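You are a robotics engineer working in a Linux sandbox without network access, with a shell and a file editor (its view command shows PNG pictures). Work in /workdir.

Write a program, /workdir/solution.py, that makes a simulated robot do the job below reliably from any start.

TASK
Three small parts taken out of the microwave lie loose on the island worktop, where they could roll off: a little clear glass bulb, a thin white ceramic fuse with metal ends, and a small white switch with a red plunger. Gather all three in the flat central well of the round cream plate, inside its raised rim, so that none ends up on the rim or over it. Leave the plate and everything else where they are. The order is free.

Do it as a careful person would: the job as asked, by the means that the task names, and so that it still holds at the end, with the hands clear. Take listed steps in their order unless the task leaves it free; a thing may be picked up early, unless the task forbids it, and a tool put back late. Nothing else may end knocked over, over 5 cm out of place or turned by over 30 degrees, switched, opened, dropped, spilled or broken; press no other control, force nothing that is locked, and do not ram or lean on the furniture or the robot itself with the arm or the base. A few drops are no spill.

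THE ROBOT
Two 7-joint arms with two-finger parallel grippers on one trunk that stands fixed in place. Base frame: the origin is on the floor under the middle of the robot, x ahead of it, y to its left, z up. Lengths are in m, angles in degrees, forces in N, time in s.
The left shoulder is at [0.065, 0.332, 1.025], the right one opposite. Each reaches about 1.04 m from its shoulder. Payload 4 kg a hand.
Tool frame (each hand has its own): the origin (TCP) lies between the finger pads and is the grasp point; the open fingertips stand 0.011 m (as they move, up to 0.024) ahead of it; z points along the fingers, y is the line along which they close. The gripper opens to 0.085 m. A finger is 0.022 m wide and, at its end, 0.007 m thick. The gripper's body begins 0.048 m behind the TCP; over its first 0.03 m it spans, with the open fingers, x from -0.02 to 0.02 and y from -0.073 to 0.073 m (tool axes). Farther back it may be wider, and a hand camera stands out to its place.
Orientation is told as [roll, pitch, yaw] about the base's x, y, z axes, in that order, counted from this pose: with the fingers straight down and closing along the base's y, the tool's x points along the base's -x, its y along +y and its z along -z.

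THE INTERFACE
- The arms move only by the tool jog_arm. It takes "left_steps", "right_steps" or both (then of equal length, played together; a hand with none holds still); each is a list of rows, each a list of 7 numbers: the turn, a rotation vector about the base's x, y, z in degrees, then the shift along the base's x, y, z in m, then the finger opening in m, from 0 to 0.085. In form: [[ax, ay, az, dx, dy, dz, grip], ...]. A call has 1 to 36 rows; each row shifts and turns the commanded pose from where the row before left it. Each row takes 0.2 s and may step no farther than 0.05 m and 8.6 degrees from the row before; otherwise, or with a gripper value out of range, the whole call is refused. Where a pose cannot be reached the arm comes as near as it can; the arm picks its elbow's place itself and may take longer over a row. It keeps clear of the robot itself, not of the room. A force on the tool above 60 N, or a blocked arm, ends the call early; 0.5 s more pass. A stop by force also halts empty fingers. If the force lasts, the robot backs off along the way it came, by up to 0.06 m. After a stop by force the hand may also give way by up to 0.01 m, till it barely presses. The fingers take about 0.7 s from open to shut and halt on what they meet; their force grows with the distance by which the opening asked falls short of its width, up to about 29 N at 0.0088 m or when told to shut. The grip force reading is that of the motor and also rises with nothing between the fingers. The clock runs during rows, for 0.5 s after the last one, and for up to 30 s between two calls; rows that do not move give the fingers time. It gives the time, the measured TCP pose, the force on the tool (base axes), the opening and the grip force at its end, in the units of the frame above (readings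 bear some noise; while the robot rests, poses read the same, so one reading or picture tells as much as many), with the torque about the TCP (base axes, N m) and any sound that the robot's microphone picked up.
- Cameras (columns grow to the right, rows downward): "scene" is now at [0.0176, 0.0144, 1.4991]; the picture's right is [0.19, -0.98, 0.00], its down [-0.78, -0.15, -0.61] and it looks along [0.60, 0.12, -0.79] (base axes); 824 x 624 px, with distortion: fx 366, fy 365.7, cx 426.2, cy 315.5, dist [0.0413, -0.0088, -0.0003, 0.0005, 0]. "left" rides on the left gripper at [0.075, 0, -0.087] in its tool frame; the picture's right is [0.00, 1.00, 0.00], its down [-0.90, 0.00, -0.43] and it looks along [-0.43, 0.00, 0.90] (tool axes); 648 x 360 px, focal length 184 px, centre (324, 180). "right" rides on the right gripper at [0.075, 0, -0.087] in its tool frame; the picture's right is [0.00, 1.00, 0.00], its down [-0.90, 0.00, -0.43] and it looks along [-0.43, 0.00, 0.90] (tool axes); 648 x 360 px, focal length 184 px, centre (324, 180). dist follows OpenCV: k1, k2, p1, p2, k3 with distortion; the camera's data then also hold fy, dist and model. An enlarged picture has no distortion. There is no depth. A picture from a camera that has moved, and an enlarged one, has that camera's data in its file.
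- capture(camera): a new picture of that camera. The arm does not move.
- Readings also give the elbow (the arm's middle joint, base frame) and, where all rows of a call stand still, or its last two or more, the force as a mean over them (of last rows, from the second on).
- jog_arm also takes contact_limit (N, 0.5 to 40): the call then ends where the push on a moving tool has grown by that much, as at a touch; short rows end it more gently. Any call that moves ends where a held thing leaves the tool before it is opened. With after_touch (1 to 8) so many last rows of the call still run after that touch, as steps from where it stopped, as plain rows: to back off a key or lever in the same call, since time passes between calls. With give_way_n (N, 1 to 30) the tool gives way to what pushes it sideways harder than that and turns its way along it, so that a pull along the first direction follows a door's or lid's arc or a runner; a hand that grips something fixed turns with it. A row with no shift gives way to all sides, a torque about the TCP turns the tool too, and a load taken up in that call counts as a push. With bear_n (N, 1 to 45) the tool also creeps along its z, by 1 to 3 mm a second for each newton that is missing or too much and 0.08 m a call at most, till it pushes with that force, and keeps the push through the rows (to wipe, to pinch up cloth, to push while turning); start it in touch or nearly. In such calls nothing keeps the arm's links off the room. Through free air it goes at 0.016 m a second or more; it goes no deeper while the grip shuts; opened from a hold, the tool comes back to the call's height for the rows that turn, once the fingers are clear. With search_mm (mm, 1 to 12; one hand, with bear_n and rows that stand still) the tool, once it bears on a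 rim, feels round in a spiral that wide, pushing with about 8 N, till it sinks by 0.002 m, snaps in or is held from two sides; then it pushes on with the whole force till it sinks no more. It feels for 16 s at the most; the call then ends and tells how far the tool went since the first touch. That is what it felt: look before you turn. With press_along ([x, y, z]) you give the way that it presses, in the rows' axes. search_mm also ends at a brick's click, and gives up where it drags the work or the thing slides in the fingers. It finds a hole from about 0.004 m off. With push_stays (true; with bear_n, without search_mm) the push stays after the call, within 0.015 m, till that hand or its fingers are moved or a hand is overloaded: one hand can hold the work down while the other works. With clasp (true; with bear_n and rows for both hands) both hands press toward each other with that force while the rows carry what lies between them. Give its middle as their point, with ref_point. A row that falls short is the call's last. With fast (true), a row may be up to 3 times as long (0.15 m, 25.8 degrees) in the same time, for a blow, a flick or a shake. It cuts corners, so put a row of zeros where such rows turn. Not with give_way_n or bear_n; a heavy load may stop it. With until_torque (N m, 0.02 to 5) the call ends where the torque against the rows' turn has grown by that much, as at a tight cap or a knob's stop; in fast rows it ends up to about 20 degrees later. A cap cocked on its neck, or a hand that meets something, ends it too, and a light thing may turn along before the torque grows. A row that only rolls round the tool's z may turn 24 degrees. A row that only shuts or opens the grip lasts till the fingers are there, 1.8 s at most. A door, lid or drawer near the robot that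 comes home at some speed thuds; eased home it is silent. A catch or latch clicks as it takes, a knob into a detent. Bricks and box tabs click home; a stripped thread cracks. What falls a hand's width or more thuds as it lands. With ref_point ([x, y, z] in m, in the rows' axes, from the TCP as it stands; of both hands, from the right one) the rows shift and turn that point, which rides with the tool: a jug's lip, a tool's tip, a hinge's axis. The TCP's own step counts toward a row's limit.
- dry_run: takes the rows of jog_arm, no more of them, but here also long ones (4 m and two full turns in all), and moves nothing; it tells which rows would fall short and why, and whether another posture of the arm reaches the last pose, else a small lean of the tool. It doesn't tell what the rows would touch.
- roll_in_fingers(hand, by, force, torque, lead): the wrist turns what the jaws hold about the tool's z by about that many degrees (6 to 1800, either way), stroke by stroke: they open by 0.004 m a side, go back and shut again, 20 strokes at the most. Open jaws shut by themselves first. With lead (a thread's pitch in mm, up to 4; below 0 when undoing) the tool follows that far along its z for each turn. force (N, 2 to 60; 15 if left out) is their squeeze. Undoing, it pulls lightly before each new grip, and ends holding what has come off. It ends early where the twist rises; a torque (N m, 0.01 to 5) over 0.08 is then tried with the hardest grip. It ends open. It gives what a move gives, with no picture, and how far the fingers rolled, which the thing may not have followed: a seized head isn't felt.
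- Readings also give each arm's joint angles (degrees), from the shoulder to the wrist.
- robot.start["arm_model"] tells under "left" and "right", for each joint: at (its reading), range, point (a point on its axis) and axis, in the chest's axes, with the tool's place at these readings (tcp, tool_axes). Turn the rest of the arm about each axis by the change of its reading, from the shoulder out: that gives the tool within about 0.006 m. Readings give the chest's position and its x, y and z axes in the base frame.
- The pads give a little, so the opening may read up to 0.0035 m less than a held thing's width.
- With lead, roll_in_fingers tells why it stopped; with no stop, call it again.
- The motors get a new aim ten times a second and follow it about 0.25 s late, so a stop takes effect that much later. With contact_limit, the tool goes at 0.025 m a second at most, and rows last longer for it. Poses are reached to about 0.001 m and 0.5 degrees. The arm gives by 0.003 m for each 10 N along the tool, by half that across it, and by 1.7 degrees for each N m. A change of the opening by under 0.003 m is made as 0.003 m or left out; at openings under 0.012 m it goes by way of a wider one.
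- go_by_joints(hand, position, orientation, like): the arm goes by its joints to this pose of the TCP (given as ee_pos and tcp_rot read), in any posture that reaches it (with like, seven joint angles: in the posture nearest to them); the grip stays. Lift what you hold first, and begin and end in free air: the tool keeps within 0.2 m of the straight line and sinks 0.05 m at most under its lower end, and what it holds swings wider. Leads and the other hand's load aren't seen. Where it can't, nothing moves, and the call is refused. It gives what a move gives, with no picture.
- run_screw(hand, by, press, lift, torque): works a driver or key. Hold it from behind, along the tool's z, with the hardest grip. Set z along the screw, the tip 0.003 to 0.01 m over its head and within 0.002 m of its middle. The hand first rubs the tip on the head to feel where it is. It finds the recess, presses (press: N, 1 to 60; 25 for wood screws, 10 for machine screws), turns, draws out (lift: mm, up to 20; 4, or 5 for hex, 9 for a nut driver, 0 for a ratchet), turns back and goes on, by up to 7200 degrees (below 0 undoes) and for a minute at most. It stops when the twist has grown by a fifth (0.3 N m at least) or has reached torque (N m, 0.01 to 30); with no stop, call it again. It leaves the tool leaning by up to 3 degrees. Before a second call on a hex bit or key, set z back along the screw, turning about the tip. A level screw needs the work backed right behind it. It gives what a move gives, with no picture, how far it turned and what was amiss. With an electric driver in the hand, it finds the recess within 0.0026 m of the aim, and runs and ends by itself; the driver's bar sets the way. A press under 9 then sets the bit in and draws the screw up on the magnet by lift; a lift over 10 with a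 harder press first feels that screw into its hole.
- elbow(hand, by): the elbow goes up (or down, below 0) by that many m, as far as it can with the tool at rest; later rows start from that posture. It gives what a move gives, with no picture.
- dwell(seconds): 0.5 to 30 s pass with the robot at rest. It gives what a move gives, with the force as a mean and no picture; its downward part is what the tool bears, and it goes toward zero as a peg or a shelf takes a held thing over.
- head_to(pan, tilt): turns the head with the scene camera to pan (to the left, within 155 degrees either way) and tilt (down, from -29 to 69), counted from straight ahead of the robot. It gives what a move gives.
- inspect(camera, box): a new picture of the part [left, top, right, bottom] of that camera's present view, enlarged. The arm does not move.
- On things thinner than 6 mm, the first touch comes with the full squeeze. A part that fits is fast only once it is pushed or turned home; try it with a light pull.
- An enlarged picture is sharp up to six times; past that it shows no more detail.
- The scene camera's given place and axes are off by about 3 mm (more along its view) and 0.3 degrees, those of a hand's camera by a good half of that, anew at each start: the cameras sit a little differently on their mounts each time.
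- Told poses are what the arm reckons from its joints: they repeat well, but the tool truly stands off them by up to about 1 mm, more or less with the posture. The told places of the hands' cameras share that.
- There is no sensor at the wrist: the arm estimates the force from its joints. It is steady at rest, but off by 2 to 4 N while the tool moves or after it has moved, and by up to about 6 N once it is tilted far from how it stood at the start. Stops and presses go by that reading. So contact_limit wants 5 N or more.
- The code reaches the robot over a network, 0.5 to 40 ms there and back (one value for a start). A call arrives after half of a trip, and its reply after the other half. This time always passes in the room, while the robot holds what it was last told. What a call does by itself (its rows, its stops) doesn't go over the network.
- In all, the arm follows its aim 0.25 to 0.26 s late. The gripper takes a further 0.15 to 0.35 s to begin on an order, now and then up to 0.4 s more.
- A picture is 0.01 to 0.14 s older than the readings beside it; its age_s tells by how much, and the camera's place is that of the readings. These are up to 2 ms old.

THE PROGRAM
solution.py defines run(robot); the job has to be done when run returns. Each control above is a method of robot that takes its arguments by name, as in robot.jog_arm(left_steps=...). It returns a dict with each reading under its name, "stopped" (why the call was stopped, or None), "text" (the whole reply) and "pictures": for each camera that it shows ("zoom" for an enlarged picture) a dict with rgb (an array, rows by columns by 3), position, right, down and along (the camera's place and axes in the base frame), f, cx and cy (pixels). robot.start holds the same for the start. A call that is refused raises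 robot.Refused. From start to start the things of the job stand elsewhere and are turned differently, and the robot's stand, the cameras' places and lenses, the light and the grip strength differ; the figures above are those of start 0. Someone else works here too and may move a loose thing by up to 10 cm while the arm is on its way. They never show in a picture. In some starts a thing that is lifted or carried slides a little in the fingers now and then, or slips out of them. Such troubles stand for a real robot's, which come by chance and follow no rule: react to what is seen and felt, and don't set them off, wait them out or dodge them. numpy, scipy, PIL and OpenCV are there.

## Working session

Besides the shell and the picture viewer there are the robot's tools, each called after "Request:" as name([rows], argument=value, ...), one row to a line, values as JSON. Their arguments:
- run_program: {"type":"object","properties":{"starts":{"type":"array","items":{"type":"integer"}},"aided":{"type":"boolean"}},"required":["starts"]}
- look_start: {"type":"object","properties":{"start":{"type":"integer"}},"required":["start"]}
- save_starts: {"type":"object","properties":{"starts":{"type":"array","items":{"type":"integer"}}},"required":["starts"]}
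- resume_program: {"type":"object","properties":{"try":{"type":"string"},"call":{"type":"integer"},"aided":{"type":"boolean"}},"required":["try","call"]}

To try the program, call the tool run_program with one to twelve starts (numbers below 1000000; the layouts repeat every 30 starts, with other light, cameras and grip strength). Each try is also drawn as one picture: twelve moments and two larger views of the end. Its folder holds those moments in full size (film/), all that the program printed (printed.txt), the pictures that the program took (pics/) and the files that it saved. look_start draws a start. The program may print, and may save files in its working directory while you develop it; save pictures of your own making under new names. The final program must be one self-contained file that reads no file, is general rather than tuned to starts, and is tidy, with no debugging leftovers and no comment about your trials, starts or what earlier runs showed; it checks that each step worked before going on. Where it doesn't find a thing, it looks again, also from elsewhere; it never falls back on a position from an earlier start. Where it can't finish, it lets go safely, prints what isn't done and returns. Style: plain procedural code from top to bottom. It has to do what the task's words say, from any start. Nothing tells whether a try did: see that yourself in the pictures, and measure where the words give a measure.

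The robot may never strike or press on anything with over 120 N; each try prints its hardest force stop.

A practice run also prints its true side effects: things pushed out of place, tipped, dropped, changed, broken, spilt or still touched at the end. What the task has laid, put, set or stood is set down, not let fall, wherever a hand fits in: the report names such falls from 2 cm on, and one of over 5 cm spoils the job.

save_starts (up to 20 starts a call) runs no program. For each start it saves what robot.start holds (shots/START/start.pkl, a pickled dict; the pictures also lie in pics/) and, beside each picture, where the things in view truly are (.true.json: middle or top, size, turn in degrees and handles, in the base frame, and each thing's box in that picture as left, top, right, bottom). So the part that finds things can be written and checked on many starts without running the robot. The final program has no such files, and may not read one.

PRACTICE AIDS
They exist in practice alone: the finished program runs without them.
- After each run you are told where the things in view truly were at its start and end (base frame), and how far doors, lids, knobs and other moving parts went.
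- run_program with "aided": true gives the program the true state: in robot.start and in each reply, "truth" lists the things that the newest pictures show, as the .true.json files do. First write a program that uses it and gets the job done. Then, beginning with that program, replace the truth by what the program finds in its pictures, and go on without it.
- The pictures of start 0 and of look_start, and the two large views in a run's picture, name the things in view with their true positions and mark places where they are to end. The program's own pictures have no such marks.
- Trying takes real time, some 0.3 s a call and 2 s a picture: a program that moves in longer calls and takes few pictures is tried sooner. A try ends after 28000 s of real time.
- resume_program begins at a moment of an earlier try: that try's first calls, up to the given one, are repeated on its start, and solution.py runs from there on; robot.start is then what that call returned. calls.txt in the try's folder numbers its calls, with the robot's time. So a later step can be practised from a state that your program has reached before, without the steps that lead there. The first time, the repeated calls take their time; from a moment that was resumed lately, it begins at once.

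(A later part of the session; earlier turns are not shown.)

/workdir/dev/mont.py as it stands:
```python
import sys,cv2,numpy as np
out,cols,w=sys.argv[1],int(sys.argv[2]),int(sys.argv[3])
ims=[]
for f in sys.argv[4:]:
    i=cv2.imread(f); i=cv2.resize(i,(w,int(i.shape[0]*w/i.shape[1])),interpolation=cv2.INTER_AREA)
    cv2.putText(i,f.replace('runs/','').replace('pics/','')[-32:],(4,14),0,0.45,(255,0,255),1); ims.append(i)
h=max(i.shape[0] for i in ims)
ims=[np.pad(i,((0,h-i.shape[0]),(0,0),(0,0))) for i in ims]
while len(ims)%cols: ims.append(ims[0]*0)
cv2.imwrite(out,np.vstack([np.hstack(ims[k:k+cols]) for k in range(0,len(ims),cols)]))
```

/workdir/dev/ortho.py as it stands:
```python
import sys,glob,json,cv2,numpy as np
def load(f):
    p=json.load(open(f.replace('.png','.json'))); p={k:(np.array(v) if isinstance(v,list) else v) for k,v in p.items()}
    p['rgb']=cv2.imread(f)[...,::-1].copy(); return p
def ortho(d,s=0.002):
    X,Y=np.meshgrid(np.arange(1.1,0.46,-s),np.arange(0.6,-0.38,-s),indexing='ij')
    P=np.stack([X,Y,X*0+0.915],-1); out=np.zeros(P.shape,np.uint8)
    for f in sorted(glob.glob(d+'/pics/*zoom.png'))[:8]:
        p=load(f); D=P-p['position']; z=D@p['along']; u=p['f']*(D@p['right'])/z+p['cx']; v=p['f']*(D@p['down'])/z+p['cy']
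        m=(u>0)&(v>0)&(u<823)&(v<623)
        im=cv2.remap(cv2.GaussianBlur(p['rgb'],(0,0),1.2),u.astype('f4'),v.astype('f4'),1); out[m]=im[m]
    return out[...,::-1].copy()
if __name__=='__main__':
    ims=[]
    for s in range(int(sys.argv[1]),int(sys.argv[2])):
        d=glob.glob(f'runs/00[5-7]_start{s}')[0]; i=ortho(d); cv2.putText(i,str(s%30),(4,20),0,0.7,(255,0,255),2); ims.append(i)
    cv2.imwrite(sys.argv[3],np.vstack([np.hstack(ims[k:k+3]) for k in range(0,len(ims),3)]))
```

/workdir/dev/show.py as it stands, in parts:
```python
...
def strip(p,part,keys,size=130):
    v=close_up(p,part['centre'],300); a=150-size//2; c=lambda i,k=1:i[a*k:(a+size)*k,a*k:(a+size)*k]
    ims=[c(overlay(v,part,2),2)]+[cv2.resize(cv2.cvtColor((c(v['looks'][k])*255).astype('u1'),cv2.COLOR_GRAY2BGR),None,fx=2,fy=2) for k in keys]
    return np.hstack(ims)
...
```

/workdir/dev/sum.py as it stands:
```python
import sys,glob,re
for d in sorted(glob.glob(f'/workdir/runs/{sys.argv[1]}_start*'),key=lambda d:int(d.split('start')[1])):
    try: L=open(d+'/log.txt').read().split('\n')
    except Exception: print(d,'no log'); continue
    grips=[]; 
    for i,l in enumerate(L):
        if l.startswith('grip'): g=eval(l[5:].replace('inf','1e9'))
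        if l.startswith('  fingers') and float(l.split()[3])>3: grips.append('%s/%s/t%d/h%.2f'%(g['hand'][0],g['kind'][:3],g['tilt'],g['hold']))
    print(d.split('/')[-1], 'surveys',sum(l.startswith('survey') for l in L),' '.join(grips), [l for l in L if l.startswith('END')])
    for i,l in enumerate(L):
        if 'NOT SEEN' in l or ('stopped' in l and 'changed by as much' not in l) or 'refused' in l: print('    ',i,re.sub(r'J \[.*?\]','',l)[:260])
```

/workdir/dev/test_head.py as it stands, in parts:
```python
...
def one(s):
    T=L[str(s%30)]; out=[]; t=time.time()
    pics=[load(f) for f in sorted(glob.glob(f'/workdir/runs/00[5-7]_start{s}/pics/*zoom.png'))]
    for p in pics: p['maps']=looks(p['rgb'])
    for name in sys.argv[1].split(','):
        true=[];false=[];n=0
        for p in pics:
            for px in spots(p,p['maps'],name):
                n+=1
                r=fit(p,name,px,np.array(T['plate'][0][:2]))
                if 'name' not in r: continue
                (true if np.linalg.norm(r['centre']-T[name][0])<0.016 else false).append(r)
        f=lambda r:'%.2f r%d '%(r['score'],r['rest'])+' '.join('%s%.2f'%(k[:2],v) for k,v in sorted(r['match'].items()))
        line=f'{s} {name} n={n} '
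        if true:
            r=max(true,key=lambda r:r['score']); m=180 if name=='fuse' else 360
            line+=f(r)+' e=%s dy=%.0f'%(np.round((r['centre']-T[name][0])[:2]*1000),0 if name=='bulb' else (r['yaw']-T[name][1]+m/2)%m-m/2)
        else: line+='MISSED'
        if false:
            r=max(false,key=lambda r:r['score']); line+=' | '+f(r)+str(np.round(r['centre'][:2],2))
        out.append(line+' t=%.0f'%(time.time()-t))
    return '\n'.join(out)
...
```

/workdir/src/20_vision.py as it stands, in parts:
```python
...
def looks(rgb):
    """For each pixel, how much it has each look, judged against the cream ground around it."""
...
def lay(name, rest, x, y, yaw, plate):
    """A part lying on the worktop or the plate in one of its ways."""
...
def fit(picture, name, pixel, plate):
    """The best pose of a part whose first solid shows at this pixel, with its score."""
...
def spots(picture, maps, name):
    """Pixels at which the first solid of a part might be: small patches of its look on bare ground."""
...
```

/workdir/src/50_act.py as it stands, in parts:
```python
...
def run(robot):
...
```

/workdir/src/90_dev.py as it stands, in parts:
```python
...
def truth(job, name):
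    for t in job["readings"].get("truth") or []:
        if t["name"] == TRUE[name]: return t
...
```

```bash
cd /workdir; python3 dev/sum.py 009 | cut -c1-200; grep -v "^  move" runs/009_start4/log.txt | tail -22 | cut -c1-200
```

```text
009_start0 surveys 9 l/end/t10/h0.81 l/sid/t0/h0.49 ['END t 354.9 failures []']
     85 close look bulb NOT SEEN (true {'name': 'oven bulb', 'centre': [0.535, -0.153, 0.941], 'size': [0.022, 0.022, 0.052], 'yaw': -131.0, 'tilt': 0, 'foot_top_z': [0.915, 0.967]})
     97 close look bulb NOT SEEN (true {'name': 'oven bulb', 'centre': [0.535, -0.153, 0.941], 'size': [0.022, 0.022, 0.052], 'yaw': -131.0, 'tilt': 0, 'foot_top_z': [0.915, 0.967]})
     109 close look bulb NOT SEEN (true {'name': 'oven bulb', 'centre': [0.535, -0.153, 0.941], 'size': [0.022, 0.022, 0.052], 'yaw': -131.0, 'tilt': 0, 'foot_top_z': [0.915, 0.967]})
     121 close look bulb NOT SEEN (true {'name': 'oven bulb', 'centre': [0.535, -0.153, 0.941], 'size': [0.022, 0.022, 0.052], 'yaw': -131.0, 'tilt': 0, 'foot_top_z': [0.915, 0.967]})
     133 close look bulb NOT SEEN (true {'name': 'oven bulb', 'centre': [0.535, -0.153, 0.941], 'size': [0.022, 0.022, 0.052], 'yaw': -131.0, 'tilt': 0, 'foot_top_z': [0.915, 0.967]})
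     145 close look bulb NOT SEEN (true {'name': 'oven bulb', 'centre': [0.535, -0.153, 0.941], 'size': [0.022, 0.022, 0.052], 'yaw': -131.0, 'tilt': 0, 'foot_top_z': [0.915, 0.967]})
009_start1 surveys 10 l/end/t20/h0.79 l/sid/t15/h0.28 ['END t 372.9 failures []']
     52 close look fuse NOT SEEN (true {'name': 'ceramic fuse', 'centre': [0.644, 0.292, 0.918], 'size': [0.032, 0.006, 0.006], 'yaw': 118.0, 'tilt': 0, 'foot_top_z': [0.915, 0.921]})
     103 close look bulb NOT SEEN (true {'name': 'oven bulb', 'centre': [0.558, -0.2, 0.941], 'size': [0.022, 0.022, 0.052], 'yaw': -22.0, 'tilt': 0, 'foot_top_z': [0.915, 0.967]})
     115 close look bulb NOT SEEN (true {'name': 'oven bulb', 'centre': [0.558, -0.2, 0.941], 'size': [0.022, 0.022, 0.052], 'yaw': -22.0, 'tilt': 0, 'foot_top_z': [0.915, 0.967]})
     127 close look bulb NOT SEEN (true {'name': 'oven bulb', 'centre': [0.558, -0.2, 0.941], 'size': [0.022, 0.022, 0.052], 'yaw': -22.0, 'tilt': 0, 'foot_top_z': [0.915, 0.967]})
     139 close look bulb NOT SEEN (true {'name': 'oven bulb', 'centre': [0.558, -0.2, 0.941], 'size': [0.022, 0.022, 0.052], 'yaw': -22.0, 'tilt': 0, 'foot_top_z': [0.915, 0.967]})
     151 close look bulb NOT SEEN (true {'name': 'oven bulb', 'centre': [0.558, -0.2, 0.941], 'size': [0.022, 0.022, 0.052], 'yaw': -22.0, 'tilt': 0, 'foot_top_z': [0.915, 0.967]})
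     163 close look bulb NOT SEEN (true {'name': 'oven bulb', 'centre': [0.558, -0.2, 0.941], 'size': [0.022, 0.022, 0.052], 'yaw': -22.0, 'tilt': 0, 'foot_top_z': [0.915, 0.967]})
009_start2 surveys 9 l/bes/t25/h0.55 r/sid/t0/h0.49 ['END t 344.6 failures []']
     85 close look bulb NOT SEEN (true {'name': 'oven bulb', 'centre': [0.821, -0.129, 0.941], 'size': [0.022, 0.022, 0.052], 'yaw': -115.0, 'tilt': 0, 'foot_top_z': [0.915, 0.967]})
     97 close look bulb NOT SEEN (true {'name': 'oven bulb', 'centre': [0.821, -0.129, 0.941], 'size': [0.022, 0.022, 0.052], 'yaw': -115.0, 'tilt': 0, 'foot_top_z': [0.915, 0.967]})
     109 close look bulb NOT SEEN (true {'name': 'oven bulb', 'centre': [0.821, -0.129, 0.941], 'size': [0.022, 0.022, 0.052], 'yaw': -115.0, 'tilt': 0, 'foot_top_z': [0.915, 0.967]})
     121 close look bulb NOT SEEN (true {'name': 'oven bulb', 'centre': [0.821, -0.129, 0.941], 'size': [0.022, 0.022, 0.052], 'yaw': -115.0, 'tilt': 0, 'foot_top_z': [0.915, 0.967]})
     133 close look bulb NOT SEEN (true {'name': 'oven bulb', 'centre': [0.821, -0.129, 0.941], 'size': [0.022, 0.022, 0.052], 'yaw': -115.0, 'tilt': 0, 'foot_top_z': [0.915, 0.967]})
     145 close look bulb NOT SEEN (true {'name': 'oven bulb', 'centre': [0.821, -0.129, 0.941], 'size': [0.022, 0.022, 0.052], 'yaw': -115.0, 'tilt': 0, 'foot_top_z': [0.915, 0.967]})
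009_start4 surveys 9 l/end/t20/h0.79 l/sid/t15/h0.28 ['END t 341.5 failures []']
     85 close look bulb NOT SEEN (true {'name': 'oven bulb', 'centre': [0.721, -0.232, 0.941], 'size': [0.022, 0.022, 0.052], 'yaw': -36.0, 'tilt': 0, 'foot_top_z': [0.915, 0.967]})
     97 close look bulb NOT SEEN (true {'name': 'oven bulb', 'centre': [0.721, -0.232, 0.941], 'size': [0.022, 0.022, 0.052], 'yaw': -36.0, 'tilt': 0, 'foot_top_z': [0.915, 0.967]})
     109 close look bulb NOT SEEN (true {'name': 'oven bulb', 'centre': [0.721, -0.232, 0.941], 'size': [0.022, 0.022, 0.052], 'yaw': -36.0, 'tilt': 0, 'foot_top_z': [0.915, 0.967]})
     121 close look bulb NOT SEEN (true {'name': 'oven bulb', 'centre': [0.721, -0.232, 0.941], 'size': [0.022, 0.022, 0.052], 'yaw': -36.0, 'tilt': 0, 'foot_top_z': [0.915, 0.967]})
     133 close look bulb NOT SEEN (true {'name': 'oven bulb', 'centre': [0.721, -0.232, 0.941], 'size': [0.022, 0.022, 0.052], 'yaw': -36.0, 'tilt': 0, 'foot_top_z': [0.915, 0.967]})
     145 close look bulb NOT SEEN (true {'name': 'oven bulb', 'centre': [0.721, -0.232, 0.941], 'size': [0.022, 0.022, 0.052], 'yaw': -36.0, 'tilt': 0, 'foot_top_z': [0.915, 0.967]})
009_start5 surveys 34 l/end/t30/h0.77 l/end/t30/h0.87 l/sid/t20/h0.25 ['END t 654.1 failures []']
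     22   move left [0.6936 0.1827 0.9768] -38 30 err [-0.3 -0.3  0.1]  F [0.2, -0.2, -0.4] w 0.0272 0.1 t 53.8 stopped in row 3 (left hand): the held thing left the tool; the commanded pose is now th
     69      switch NOT SEEN (true {'name': 'white door switch', 'centre': [0.788, 0.067, 0.931], 'size': [0.036, 0.01, 0.016], 'yaw': 99.0, 'tilt': 36, 'foot_top_z': [0.921, 0.94]}) 
     73      switch NOT SEEN (true {'name': 'white door switch', 'centre': [0.788, 0.067, 0.931], 'size': [0.036, 0.01, 0.016], 'yaw': 99.0, 'tilt': 36, 'foot_top_z': [0.921, 0.94]}) 
     78      switch NOT SEEN (true {'name': 'white door switch', 'centre': [0.788, 0.067, 0.931], 'size': [0.036, 0.01, 0.016], 'yaw': 99.0, 'tilt': 36, 'foot_top_z': [0.921, 0.94]}) 
     83      switch NOT SEEN (true {'name': 'white door switch', 'centre': [0.788, 0.067, 0.931], 'size': [0.036, 0.01, 0.016], 'yaw': 99.0, 'tilt': 36, 'foot_top_z': [0.921, 0.94]}) 
     121      switch NOT SEEN (true {'name': 'white door switch', 'centre': [0.788, 0.067, 0.931], 'size': [0.036, 0.01, 0.016], 'yaw': 99.0, 'tilt': 36, 'foot_top_z': [0.921, 0.94]}) 
     125      switch NOT SEEN (true {'name': 'white door switch', 'centre': [0.788, 0.067, 0.931], 'size': [0.036, 0.01, 0.016], 'yaw': 99.0, 'tilt': 36, 'foot_top_z': [0.921, 0.94]}) 
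     130      switch NOT SEEN (true {'name': 'white door switch', 'centre': [0.788, 0.067, 0.931], 'size': [0.036, 0.01, 0.016], 'yaw': 99.0, 'tilt': 36, 'foot_top_z': [0.921, 0.94]}) 
     135      switch NOT SEEN (true {'name': 'white door switch', 'centre': [0.788, 0.067, 0.931], 'size': [0.036, 0.01, 0.016], 'yaw': 99.0, 'tilt': 36, 'foot_top_z': [0.921, 0.94]}) 
     143 close look bulb NOT SEEN (true {'name': 'oven bulb', 'centre': [0.614, -0.084, 0.941], 'size': [0.022, 0.022, 0.052], 'yaw': 153.0, 'tilt': 0, 'foot_top_z': [0.915, 0.967]})
     147      switch NOT SEEN (true {'name': 'white door switch', 'centre': [0.788, 0.067, 0.931], 'size': [0.036, 0.01, 0.016], 'yaw': 99.0, 'tilt': 36, 'foot_top_z': [0.921, 0.94]}) 
     151      switch NOT SEEN (true {'name': 'white door switch', 'centre': [0.788, 0.067, 0.931], 'size': [0.036, 0.01, 0.016], 'yaw': 99.0, 'tilt': 36, 'foot_top_z': [0.921, 0.94]}) 
     156      switch NOT SEEN (true {'name': 'white door switch', 'centre': [0.788, 0.067, 0.931], 'size': [0.036, 0.01, 0.016], 'yaw': 99.0, 'tilt': 36, 'foot_top_z': [0.921, 0.94]}) 
     161      switch NOT SEEN (true {'name': 'white door switch', 'centre': [0.788, 0.067, 0.931], 'size': [0.036, 0.01, 0.016], 'yaw': 99.0, 'tilt': 36, 'foot_top_z': [0.921, 0.94]}) 
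     169 close look bulb NOT SEEN (true {'name': 'oven bulb', 'centre': [0.614, -0.084, 0.941], 'size': [0.022, 0.022, 0.052], 'yaw': 153.0, 'tilt': 0, 'foot_top_z': [0.915, 0.967]})
     173      switch NOT SEEN (true {'name': 'white door switch', 'centre': [0.788, 0.067, 0.931], 'size': [0.036, 0.01, 0.016], 'yaw': 99.0, 'tilt': 36, 'foot_top_z': [0.921, 0.94]}) 
     177      switch NOT SEEN (true {'name': 'white door switch', 'centre': [0.788, 0.067, 0.931], 'size': [0.036, 0.01, 0.016], 'yaw': 99.0, 'tilt': 36, 'foot_top_z': [0.921, 0.94]}) 
     182      switch NOT SEEN (true {'name': 'white door switch', 'centre': [0.788, 0.067, 0.931], 'size': [0.036, 0.01, 0.016], 'yaw': 99.0, 'tilt': 36, 'foot_top_z': [0.921, 0.94]}) 
     187      switch NOT SEEN (true {'name': 'white door switch', 'centre': [0.788, 0.067, 0.931], 'size': [0.036, 0.01, 0.016], 'yaw': 99.0, 'tilt': 36, 'foot_top_z': [0.921, 0.94]}) 
     195 close look bulb NOT SEEN (true {'name': 'oven bulb', 'centre': [0.614, -0.084, 0.941], 'size': [0.022, 0.022, 0.052], 'yaw': 153.0, 'tilt': 0, 'foot_top_z': [0.915, 0.967]})
     199      switch NOT SEEN (true {'name': 'white door switch', 'centre': [0.788, 0.067, 0.931], 'size': [0.036, 0.01, 0.016], 'yaw': 99.0, 'tilt': 36, 'foot_top_z': [0.921, 0.94]}) 
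     203      switch NOT SEEN (true {'name': 'white door switch', 'centre': [0.788, 0.067, 0.931], 'size': [0.036, 0.01, 0.016], 'yaw': 99.0, 'tilt': 36, 'foot_top_z': [0.921, 0.94]}) 
     208      switch NOT SEEN (true {'name': 'white door switch', 'centre': [0.788, 0.067, 0.931], 'size': [0.036, 0.01, 0.016], 'yaw': 99.0, 'tilt': 36, 'foot_top_z': [0.921, 0.94]}) 
     213      switch NOT SEEN (true {'name': 'white door switch', 'centre': [0.788, 0.067, 0.931], 'size': [0.036, 0.01, 0.016], 'yaw': 99.0, 'tilt': 36, 'foot_top_z': [0.921, 0.94]}) 
     221 close look bulb NOT SEEN (true {'name': 'oven bulb', 'centre': [0.614, -0.084, 0.941], 'size': [0.022, 0.022, 0.052], 'yaw': 153.0, 'tilt': 0, 'foot_top_z': [0.915, 0.967]})
     225      switch NOT SEEN (true {'name': 'white door switch', 'centre': [0.788, 0.067, 0.931], 'size': [0.036, 0.01, 0.016], 'yaw': 99.0, 'tilt': 36, 'foot_top_z': [0.921, 0.94]}) 
     229      switch NOT SEEN (true {'name': 'white door switch', 'centre': [0.788, 0.067, 0.931], 'size': [0.036, 0.01, 0.016], 'yaw': 99.0, 'tilt': 36, 'foot_top_z': [0.921, 0.94]}) 
     234      switch NOT SEEN (true {'name': 'white door switch', 'centre': [0.788, 0.067, 0.931], 'size': [0.036, 0.01, 0.016], 'yaw': 99.0, 'tilt': 36, 'foot_top_z': [0.921, 0.94]}) 
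     239      switch NOT SEEN (true {'name': 'white door switch', 'centre': [0.788, 0.067, 0.931], 'size': [0.036, 0.01, 0.016], 'yaw': 99.0, 'tilt': 36, 'foot_top_z': [0.921, 0.94]}) 
     247 close look bulb NOT SEEN (true {'name': 'oven bulb', 'centre': [0.614, -0.084, 0.941], 'size': [0.022, 0.022, 0.052], 'yaw': 153.0, 'tilt': 0, 'foot_top_z': [0.915, 0.967]})
     251      switch NOT SEEN (true {'name': 'white door switch', 'centre': [0.788, 0.067, 0.931], 'size': [0.036, 0.01, 0.016], 'yaw': 99.0, 'tilt': 36, 'foot_top_z': [0.921, 0.94]}) 
     255      switch NOT SEEN (true {'name': 'white door switch', 'centre': [0.788, 0.067, 0.931], 'size': [0.036, 0.01, 0.016], 'yaw': 99.0, 'tilt': 36, 'foot_top_z': [0.921, 0.94]}) 
     260      switch NOT SEEN (true {'name': 'white door switch', 'centre': [0.788, 0.067, 0.931], 'size': [0.036, 0.01, 0.016], 'yaw': 99.0, 'tilt': 36, 'foot_top_z': [0.921, 0.94]}) 
     265      switch NOT SEEN (true {'name': 'white door switch', 'centre': [0.788, 0.067, 0.931], 'size': [0.036, 0.01, 0.016], 'yaw': 99.0, 'tilt': 36, 'foot_top_z': [0.921, 0.94]}) 
     273 close look bulb NOT SEEN (true {'name': 'oven bulb', 'centre': [0.614, -0.084, 0.941], 'size': [0.022, 0.022, 0.052], 'yaw': 153.0, 'tilt': 0, 'foot_top_z': [0.915, 0.967]})
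     277      switch NOT SEEN (true {'name': 'white door switch', 'centre': [0.788, 0.067, 0.931], 'size': [0.036, 0.01, 0.016], 'yaw': 99.0, 'tilt': 36, 'foot_top_z': [0.921, 0.94]}) 
     281      switch NOT SEEN (true {'name': 'white door switch', 'centre': [0.788, 0.067, 0.931], 'size': [0.036, 0.01, 0.016], 'yaw': 99.0, 'tilt': 36, 'foot_top_z': [0.921, 0.94]}) 
     286      switch NOT SEEN (true {'name': 'white door switch', 'centre': [0.788, 0.067, 0.931], 'size': [0.036, 0.01, 0.016], 'yaw': 99.0, 'tilt': 36, 'foot_top_z': [0.921, 0.94]}) 
     291      switch NOT SEEN (true {'name': 'white door switch', 'centre': [0.788, 0.067, 0.931], 'size': [0.036, 0.01, 0.016], 'yaw': 99.0, 'tilt': 36, 'foot_top_z': [0.921, 0.94]}) 
009_start6 surveys 4 l/end/t25/h0.78 l/sid/t15/h0.28 r/sid/t50/h0.94 ['END t 200.4 failures []']
009_start7 surveys 18 r/end/t45/h0.75 r/sid/t20/h0.25 l/sid/t65/h0.23 ["END t 659.8 failures [('fuse', 'sides', 'left')]"]
     52 close look fuse NOT SEEN (true {'name': 'ceramic fuse', 'centre': [0.637, 0.051, 0.918], 'size': [0.032, 0.006, 0.006], 'yaw': -128.0, 'tilt': 18, 'foot_top_z': [0.914, 0.922]})
     120 plate from hand plate NOT SEEN (true {'name': 'side plate', 'top': [0.749, -0.022, 0.921], 'size': [0.117, 0.117], 'yaw': 177.0})
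     137      fuse NOT SEEN (true {'name': 'ceramic fuse', 'centre': [0.725, -0.01, 0.924], 'size': [0.032, 0.006, 0.006], 'yaw': -156.0, 'tilt': 18, 'foot_top_z': [0.92, 0.928]}) 
     148 close look bulb NOT SEEN (true {'name': 'oven bulb', 'centre': [0.654, -0.197, 0.941], 'size': [0.022, 0.022, 0.052], 'yaw': 76.0, 'tilt': 0, 'foot_top_z': [0.915, 0.967]})
     153      fuse NOT SEEN (true {'name': 'ceramic fuse', 'centre': [0.725, -0.01, 0.924], 'size': [0.032, 0.006, 0.006], 'yaw': -156.0, 'tilt': 18, 'foot_top_z': [0.92, 0.928]}) 
     164 close look bulb NOT SEEN (true {'name': 'oven bulb', 'centre': [0.654, -0.197, 0.941], 'size': [0.022, 0.022, 0.052], 'yaw': 76.0, 'tilt': 0, 'foot_top_z': [0.915, 0.967]})
     169      fuse NOT SEEN (true {'name': 'ceramic fuse', 'centre': [0.725, -0.01, 0.924], 'size': [0.032, 0.006, 0.006], 'yaw': -156.0, 'tilt': 18, 'foot_top_z': [0.92, 0.928]}) 
     180 close look bulb NOT SEEN (true {'name': 'oven bulb', 'centre': [0.654, -0.197, 0.941], 'size': [0.022, 0.022, 0.052], 'yaw': 76.0, 'tilt': 0, 'foot_top_z': [0.915, 0.967]})
     185      fuse NOT SEEN (true {'name': 'ceramic fuse', 'centre': [0.725, -0.01, 0.924], 'size': [0.032, 0.006, 0.006], 'yaw': -156.0, 'tilt': 18, 'foot_top_z': [0.92, 0.928]}) 
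     196 close look bulb NOT SEEN (true {'name': 'oven bulb', 'centre': [0.654, -0.197, 0.941], 'size': [0.022, 0.022, 0.052], 'yaw': 76.0, 'tilt': 0, 'foot_top_z': [0.915, 0.967]})
     201      fuse NOT SEEN (true {'name': 'ceramic fuse', 'centre': [0.725, -0.01, 0.924], 'size': [0.032, 0.006, 0.006], 'yaw': -156.0, 'tilt': 18, 'foot_top_z': [0.92, 0.928]}) 
     212 close look bulb NOT SEEN (true {'name': 'oven bulb', 'centre': [0.654, -0.197, 0.941], 'size': [0.022, 0.022, 0.052], 'yaw': 76.0, 'tilt': 0, 'foot_top_z': [0.915, 0.967]})
     217      fuse NOT SEEN (true {'name': 'ceramic fuse', 'centre': [0.725, -0.01, 0.924], 'size': [0.032, 0.006, 0.006], 'yaw': -156.0, 'tilt': 18, 'foot_top_z': [0.92, 0.928]}) 
     228 close look bulb NOT SEEN (true {'name': 'oven bulb', 'centre': [0.654, -0.197, 0.941], 'size': [0.022, 0.022, 0.052], 'yaw': 76.0, 'tilt': 0, 'foot_top_z': [0.915, 0.967]})
     233      fuse NOT SEEN (true {'name': 'ceramic fuse', 'centre': [0.725, -0.01, 0.924], 'size': [0.032, 0.006, 0.006], 'yaw': -156.0, 'tilt': 18, 'foot_top_z': [0.92, 0.928]}) 
009_start8 surveys 10 l/bes/t15/h0.54 l/sid/t5/h0.40 r/sid/t45/h0.96 ['END t 453.1 failures []']
     87 close look fuse NOT SEEN (true {'name': 'ceramic fuse', 'centre': [0.707, 0.141, 0.924], 'size': [0.032, 0.006, 0.006], 'yaw': -166.0, 'tilt': 54, 'foot_top_z': [0.92, 0.929]})
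     99 close look fuse NOT SEEN (true {'name': 'ceramic fuse', 'centre': [0.707, 0.141, 0.924], 'size': [0.032, 0.006, 0.006], 'yaw': -166.0, 'tilt': 54, 'foot_top_z': [0.92, 0.929]})
     111 close look bulb NOT SEEN (true {'name': 'oven bulb', 'centre': [0.89, -0.026, 0.941], 'size': [0.022, 0.022, 0.052], 'yaw': -23.0, 'tilt': 0, 'foot_top_z': [0.915, 0.967]})
     161 close look fuse NOT SEEN (true {'name': 'ceramic fuse', 'centre': [0.707, 0.141, 0.924], 'size': [0.032, 0.006, 0.006], 'yaw': -166.0, 'tilt': 54, 'foot_top_z': [0.92, 0.929]})
     190 close look fuse NOT SEEN (true {'name': 'ceramic fuse', 'centre': [0.707, 0.141, 0.924], 'size': [0.032, 0.006, 0.006], 'yaw': -166.0, 'tilt': 54, 'foot_top_z': [0.92, 0.929]})
     202 close look fuse NOT SEEN (true {'name': 'ceramic fuse', 'centre': [0.707, 0.141, 0.924], 'size': [0.032, 0.006, 0.006], 'yaw': -166.0, 'tilt': 54, 'foot_top_z': [0.92, 0.929]})
009_start9 surveys 9 l/end/t65/h0.78 r/sid/t30/h0.20 ['END t 393.4 failures []']
     88 close look bulb NOT SEEN (true {'name': 'oven bulb', 'centre': [0.783, -0.128, 0.941], 'size': [0.022, 0.022, 0.052], 'yaw': 180.0, 'tilt': 0, 'foot_top_z': [0.915, 0.967]})
     105 close look bulb NOT SEEN (true {'name': 'oven bulb', 'centre': [0.783, -0.128, 0.941], 'size': [0.022, 0.022, 0.052], 'yaw': 180.0, 'tilt': 0, 'foot_top_z': [0.915, 0.967]})
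     122 close look bulb NOT SEEN (true {'name': 'oven bulb', 'centre': [0.783, -0.128, 0.941], 'size': [0.022, 0.022, 0.052], 'yaw': 180.0, 'tilt': 0, 'foot_top_z': [0.915, 0.967]})
     139 close look bulb NOT SEEN (true {'name': 'oven bulb', 'centre': [0.783, -0.128, 0.941], 'size': [0.022, 0.022, 0.052], 'yaw': 180.0, 'tilt': 0, 'foot_top_z': [0.915, 0.967]})
     156 close look bulb NOT SEEN (true {'name': 'oven bulb', 'centre': [0.783, -0.128, 0.941], 'size': [0.022, 0.022, 0.052], 'yaw': 180.0, 'tilt': 0, 'foot_top_z': [0.915, 0.967]})
     173 close look bulb NOT SEEN (true {'name': 'oven bulb', 'centre': [0.783, -0.128, 0.941], 'size': [0.022, 0.022, 0.052], 'yaw': 180.0, 'tilt': 0, 'foot_top_z': [0.915, 0.967]})
009_start10 surveys 6 l/end/t15/h0.79 l/sid/t0/h0.49 r/sid/t5/h1.00 ['END t 259.6 failures []']
     87 close look bulb NOT SEEN (true {'name': 'oven bulb', 'centre': [0.61, -0.178, 0.941], 'size': [0.022, 0.022, 0.052], 'yaw': 32.0, 'tilt': 0, 'foot_top_z': [0.915, 0.967]})
     99 close look bulb NOT SEEN (true {'name': 'oven bulb', 'centre': [0.61, -0.178, 0.941], 'size': [0.022, 0.022, 0.052], 'yaw': 32.0, 'tilt': 0, 'foot_top_z': [0.915, 0.967]})
009_start11 surveys 9 l/end/t30/h0.77 l/sid/t25/h0.23 ['END t 343.3 failures []']
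     87 close look bulb NOT SEEN (true {'name': 'oven bulb', 'centre': [0.695, -0.235, 0.941], 'size': [0.022, 0.022, 0.052], 'yaw': -3.0, 'tilt': 0, 'foot_top_z': [0.915, 0.967]})
     99 close look bulb NOT SEEN (true {'name': 'oven bulb', 'centre': [0.695, -0.235, 0.941], 'size': [0.022, 0.022, 0.052], 'yaw': -3.0, 'tilt': 0, 'foot_top_z': [0.915, 0.967]})
     111 close look bulb NOT SEEN (true {'name': 'oven bulb', 'centre': [0.695, -0.235, 0.941], 'size': [0.022, 0.022, 0.052], 'yaw': -3.0, 'tilt': 0, 'foot_top_z': [0.915, 0.967]})
     123 close look bulb NOT SEEN (true {'name': 'oven bulb', 'centre': [0.695, -0.235, 0.941], 'size': [0.022, 0.022, 0.052], 'yaw': -3.0, 'tilt': 0, 'foot_top_z': [0.915, 0.967]})
     135 close look bulb NOT SEEN (true {'name': 'oven bulb', 'centre': [0.695, -0.235, 0.941], 'size': [0.022, 0.022, 0.052], 'yaw': -3.0, 'tilt': 0, 'foot_top_z': [0.915, 0.967]})
     147 close look bulb NOT SEEN (true {'name': 'oven bulb', 'centre': [0.695, -0.235, 0.941], 'size': [0.022, 0.022, 0.052], 'yaw': -3.0, 'tilt': 0, 'foot_top_z': [0.915, 0.967]})
009_start12 surveys 14 l/end/t30/h0.77 l/sid/t5/h0.40 ['END t 513.5 failures []']
     10 close look switch NOT SEEN (true {'name': 'white door switch', 'centre': [0.816, 0.152, 0.923], 'size': [0.036, 0.01, 0.016], 'yaw': 107.0, 'tilt': 0, 'foot_top_z': [0.915, 0.931]})
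     64 close look fuse NOT SEEN (true {'name': 'ceramic fuse', 'centre': [0.672, 0.285, 0.918], 'size': [0.032, 0.006, 0.006], 'yaw': -28.0, 'tilt': 0, 'foot_top_z': [0.915, 0.921]})
     81 close look fuse NOT SEEN (true {'name': 'ceramic fuse', 'centre': [0.672, 0.285, 0.918], 'size': [0.032, 0.006, 0.006], 'yaw': -28.0, 'tilt': 0, 'foot_top_z': [0.915, 0.921]})
     93 close look fuse NOT SEEN (true {'name': 'ceramic fuse', 'centre': [0.672, 0.285, 0.918], 'size': [0.032, 0.006, 0.006], 'yaw': -28.0, 'tilt': 0, 'foot_top_z': [0.915, 0.921]})
     105 close look bulb NOT SEEN (true {'name': 'oven bulb', 'centre': [0.586, -0.137, 0.941], 'size': [0.022, 0.022, 0.052], 'yaw': 128.0, 'tilt': 0, 'foot_top_z': [0.915, 0.967]})
     117 close look bulb NOT SEEN (true {'name': 'oven bulb', 'centre': [0.586, -0.137, 0.941], 'size': [0.022, 0.022, 0.052], 'yaw': 128.0, 'tilt': 0, 'foot_top_z': [0.915, 0.967]})
     129 close look bulb NOT SEEN (true {'name': 'oven bulb', 'centre': [0.586, -0.137, 0.941], 'size': [0.022, 0.022, 0.052], 'yaw': 128.0, 'tilt': 0, 'foot_top_z': [0.915, 0.967]})
     141 close look fuse NOT SEEN (true {'name': 'ceramic fuse', 'centre': [0.672, 0.285, 0.918], 'size': [0.032, 0.006, 0.006], 'yaw': -28.0, 'tilt': 0, 'foot_top_z': [0.915, 0.921]})
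     191 close look bulb NOT SEEN (true {'name': 'oven bulb', 'centre': [0.586, -0.137, 0.941], 'size': [0.022, 0.022, 0.052], 'yaw': 128.0, 'tilt': 0, 'foot_top_z': [0.915, 0.967]})
     203 close look bulb NOT SEEN (true {'name': 'oven bulb', 'centre': [0.586, -0.137, 0.941], 'size': [0.022, 0.022, 0.052], 'yaw': 128.0, 'tilt': 0, 'foot_top_z': [0.915, 0.967]})
     215 close look bulb NOT SEEN (true {'name': 'oven bulb', 'centre': [0.586, -0.137, 0.941], 'size': [0.022, 0.022, 0.052], 'yaw': 128.0, 'tilt': 0, 'foot_top_z': [0.915, 0.967]})
     switch [0.722  0.0072 0.929 ] yaw 62 rest 0 score 0.69 ba0.90 br0.83 ou0.58 re0.90 wh0.68 ERR [ 2.  -1.8  0. ] tilt 0 dyaw -2 
     fuse [0.6776 0.01   0.9241] yaw 152 rest 0 score 0.74 ba0.97 me0.81 ou0.61 wh0.93 ERR [ 2.6 -1.   0.1] tilt 18 dyaw 0 
     bulb [ 0.7207 -0.2327  0.941 ] yaw 10 rest 0 score 0.65 ba0.99 br0.78 ou0.47 wi0.95 ERR [-0.3 -0.7  0. ] tilt 0
grip {'cost': -1.7406, 'hand': 'right', 'kind': 'sides', 'width': 0.022, 'opening': 0.036, 'position': [0.7165, -0.2338, 0.9528], 'heading': 15, 'tilt': 20, 'hold': 1.0}
    tip -1 [-0.83  0.33] 0.44
    tip 1 [-0.92  0.42] 0.41
close look bulb NOT SEEN (true {'name': 'oven bulb', 'centre': [0.721, -0.232, 0.941], 'size': [0.022, 0.022, 0.052], 'yaw': -36.0, 'tilt': 0, 'foot_top_z': [0.915, 0.967]})
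plate score 0.87, other 0.41
survey scene plate [ 0.7025 -0.0063] ERR [ 1.5 -1.3] tilt None 
     switch [0.722  0.0072 0.929 ] yaw 62 rest 0 score 0.69 ba0.89 br0.83 ou0.57 re0.90 wh0.69 ERR [ 2.  -1.8  0. ] tilt 0 dyaw -2 
     fuse [0.6778 0.01   0.9241] yaw 152 rest 0 score 0.74 ba0.96 me0.81 ou0.61 wh0.93 ERR [ 2.8 -1.   0.1] tilt 18 dyaw 0 
     bulb [ 0.7207 -0.2327  0.941 ] yaw 12 rest 0 score 0.66 ba0.99 br0.78 ou0.48 wi0.95 ERR [-0.3 -0.7  0. ] tilt 0
grip {'cost': -1.7406, 'hand': 'right', 'kind': 'sides', 'width': 0.022, 'opening': 0.036, 'position': [0.7166, -0.2338, 0.9528], 'heading': 15, 'tilt': 20, 'hold': 1.0}
    tip -1 [-0.75  0.25] 0.44
    tip 1 [-1.17  0.33] 0.41
close look bulb NOT SEEN (true {'name': 'oven bulb', 'centre': [0.721, -0.232, 0.941], 'size': [0.022, 0.022, 0.052], 'yaw': -36.0, 'tilt': 0, 'foot_top_z': [0.915, 0.967]})
plate score 0.87, other 0.41
survey scene plate [ 0.7025 -0.0063] ERR [ 1.5 -1.3] tilt None 
     switch [0.722  0.0072 0.929 ] yaw 62 rest 0 score 0.69 ba0.90 br0.83 ou0.56 re0.90 wh0.68 ERR [ 2.  -1.8  0. ] tilt 0 dyaw -2 
     fuse [0.6777 0.01   0.9241] yaw 152 rest 0 score 0.74 ba0.95 me0.81 ou0.61 wh0.94 ERR [ 2.7 -1.   0.1] tilt 18 dyaw -0 
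     bulb [ 0.7207 -0.2327  0.941 ] yaw 10 rest 0 score 0.67 ba0.99 br0.78 ou0.49 wi0.95 ERR [-0.3 -0.7  0. ] tilt 0
END t 341.5 failures []
```

```bash
cd /workdir; cat > dev/data.py <<'E'
"""All logged pictures with their truth."""
import sys,glob,json,os,numpy as np
sys.path.insert(0,'/workdir/dev')
from ortho import load
TRUE = {"bulb": "oven bulb", "fuse": "ceramic fuse", "switch": "white door switch", "plate": "side plate"}
def shots(pattern):
    for d in sorted(glob.glob(f'/workdir/runs/{pattern}')):
        if not os.path.exists(d+'/shots.jsonl'): continue
        S=[json.loads(l) for l in open(d+'/shots.jsonl')]
        F=[f for f in sorted(glob.glob(d+'/pics/*.png'),key=lambda f:int(os.path.basename(f).split('_')[0])) if not os.path.basename(f).startswith('000')]
        last={}
        for f,s in zip(F,S):
            for t in s['truth'] or []:
                for k,v in TRUE.items():
                    if t['name']==v and (k!='plate' or 'top' in t): last[k]=t
            s['file']=f; s['known']=dict(last); s['now']={k for k,v in TRUE.items() for t in s['truth'] or [] if t['name']==v}
            yield s
if __name__=='__main__':
    for d in sorted(glob.glob(f'/workdir/runs/{sys.argv[1]}')):
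        print(d,len(open(d+'/shots.jsonl').readlines()),len(glob.glob(d+'/pics/*.png'))-3)
E
python3 dev/data.py '009*'; python3 - <<'E'
import sys; sys.path.insert(0,'/workdir/dev')
from data import *
seen=set(); out=[]
for s in shots('009*'):
    if s['kind']=='zoom' and s['cam']!='scene' and 'bulb' in s['now']:
        h=s['cam']; d=np.linalg.norm(np.array(s['r'][h+'_ee_pos'])-s['known']['bulb']['centre']); run=s['file'].split('/')[3]
        if d<0.085 and s['r'][h+'_opening']>0.06 and run not in seen: seen.add(run); out.append(s['file'])
import subprocess; subprocess.run(['python3','dev/mont.py','/tmp/a.png','3','480']+out)
E
```

```text
/workdir/runs/009_start0 113 113
/workdir/runs/009_start1 126 126
/workdir/runs/009_start10 88 88
/workdir/runs/009_start11 113 113
/workdir/runs/009_start12 172 172
/workdir/runs/009_start2 113 113
/workdir/runs/009_start4 113 113
/workdir/runs/009_start5 442 442
/workdir/runs/009_start6 66 66
/workdir/runs/009_start7 278 278
/workdir/runs/009_start8 138 138
/workdir/runs/009_start9 125 125
```

View /tmp/a.png

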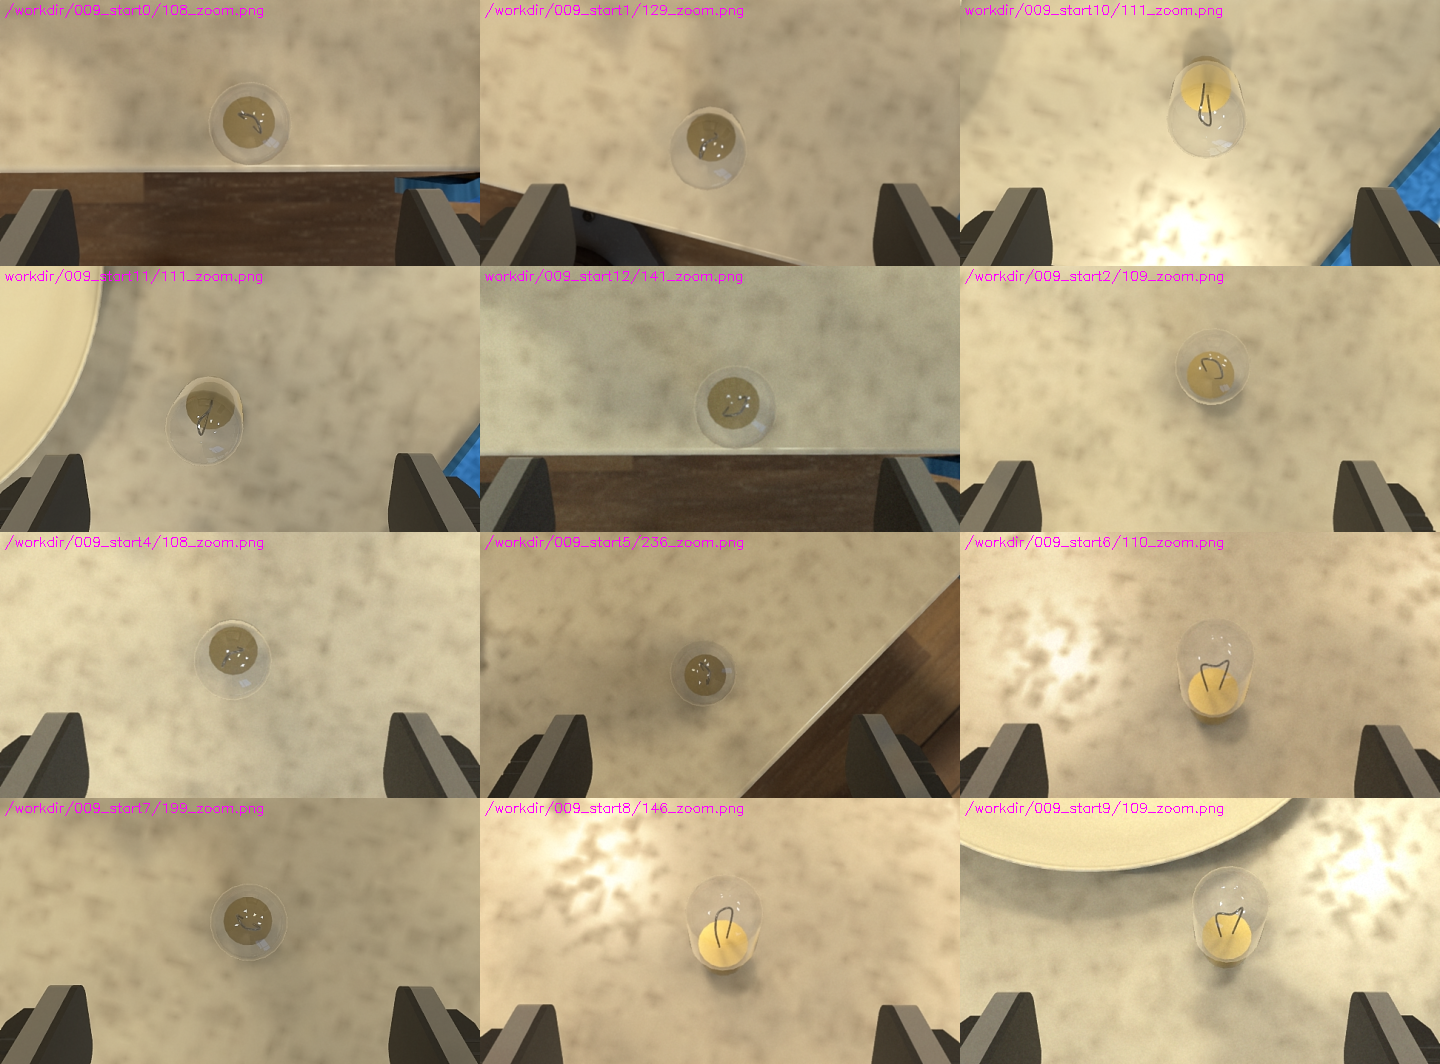

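```bash
cd /workdir; export OMP_NUM_THREADS=1 OPENBLAS_NUM_THREADS=1; cat > dev/test_hand.py <<'E'
import sys; sys.path.insert(0,'/workdir/dev')
from data import *
from show import *
note=lambda *a:None
exec(open('/workdir/src/30_survey.py').read())
SURE=0.0
def cases(pattern,name):
    last={}
    for s in shots(pattern):
        h=s['cam']
        if s['kind']=='zoom' and h!='scene' and name in s['now'] and s['r'][h+'_opening']>0.06:
            pos=np.array(s['r'][h+'_ee_pos']); d=np.linalg.norm(pos-s['known'][name]['centre']); run=s['file'].split('/')[3]
            if d<0.095 and all(np.linalg.norm(pos-q)>0.006 for q in last.setdefault(run,[])):
                last[run].append(pos); yield s
def one(a):
    s,name=a; p=load(s['file']); t=s['known'][name]; plate=np.array(s['known']['plate']['top'][:2])
    m=looks(p['rgb']); px=spots(p,m,name); rs=[fit(p,name,q,plate) for q in px]; rs=[r for r in rs if 'name' in r]
    true=[r for r in rs if np.linalg.norm(r['centre']-t['centre'])<0.012]; false=[r for r in rs if np.linalg.norm(r['centre']-t['centre'])>=0.012]
    f=lambda r:'%.2f r%d '%(r['score'],r['rest'])+' '.join('%s%.2f'%(k[:2],v) for k,v in sorted(r['match'].items()))
    line=s['file'].split('/')[3][4:]+'/'+s['file'].split('/')[-1][:3]+f' n={len(px)} '
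    r=max(true,key=lambda r:r['score']) if true else None
    if r: 
        k=180 if name=='fuse' else 360
        line+=f(r)+' e=%s dy=%.0f'%(np.round((r['centre']-t['centre'])[:2]*1000,1),0 if name=='bulb' else (r['yaw']-t['yaw']+k/2)%k-k/2)
    else: line+='MISSED'
    if false: line+=' | '+f(max(false,key=lambda r:r['score']))
    part=r or lay(name,0,*t['centre'][:2],t['yaw'],plate)
    im=strip(p,part,{'bulb':['brass','wire'],'fuse':['white','metal'],'switch':['red','white']}[name],120)
    cv2.putText(im,line[:22],(2,14),0,0.5,(255,0,255),1)
    return (r['score'] if r else 0),line,im
if __name__=='__main__':
    import multiprocessing as mp
    cv2.setNumThreads(1); name=sys.argv[2]
    with mp.Pool(2) as P: R=sorted(P.map(one,[(s,name) for s in cases(sys.argv[1],name)]),key=lambda r:r[0])
    n=int(sys.argv[3]) if len(sys.argv)>3 else 10
    for r in R[:n]: print(r[1])
    print(len(R),'scores',np.round(np.percentile([r[0] for r in R],[0,10,50,90]),2))
    ims=[r[2] for r in R[:8]]; cv2.imwrite('/tmp/a.png',np.vstack([np.hstack(ims[i:i+2]) for i in range(0,len(ims)-1,2)]))
E
python3 dev/test_hand.py '00[89]*' bulb 30
```

```text
start0/108 n=1 MISSED
start0/125 n=0 MISSED
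start1/129 n=0 MISSED
start11/111 n=0 MISSED
start12/141 n=0 MISSED
start2/109 n=0 MISSED
start4/108 n=0 MISSED
start5/236 n=0 MISSED
start5/299 n=0 MISSED
start7/199 n=0 MISSED
start9/112 n=0 MISSED
start8/146 n=1 0.50 r0 ba0.88 br0.50 ou0.35 wi0.82 e=[1.1 1.7] dy=0
start8/166 n=1 0.55 r0 ba0.98 br0.50 ou0.43 wi0.71 e=[-2.7  0.9] dy=0
start10/111 n=1 0.56 r0 ba0.96 br0.49 ou0.44 wi0.78 e=[-0.8 -0.2] dy=0
start9/109 n=1 0.56 r0 ba0.98 br0.45 ou0.45 wi0.80 e=[-2.1  1.7] dy=0
start6/110 n=1 0.59 r0 ba0.98 br0.52 ou0.46 wi0.86 e=[1.7 0.4] dy=0
start3/127 n=1 0.60 r0 ba0.99 br0.58 ou0.46 wi0.85 e=[-1.2  1.3] dy=0
start10/148 n=1 0.61 r0 ba0.97 br0.54 ou0.49 wi0.86 e=[-0.8  0.5] dy=0
start25/134 n=1 0.64 r0 ba0.99 br0.71 ou0.47 wi0.91 e=[-1.4 -0.3] dy=0
start25/131 n=1 0.66 r0 ba0.99 br0.68 ou0.51 wi0.92 e=[-1.8 -0.4] dy=0
20 scores [0.   0.   0.   0.61]
```

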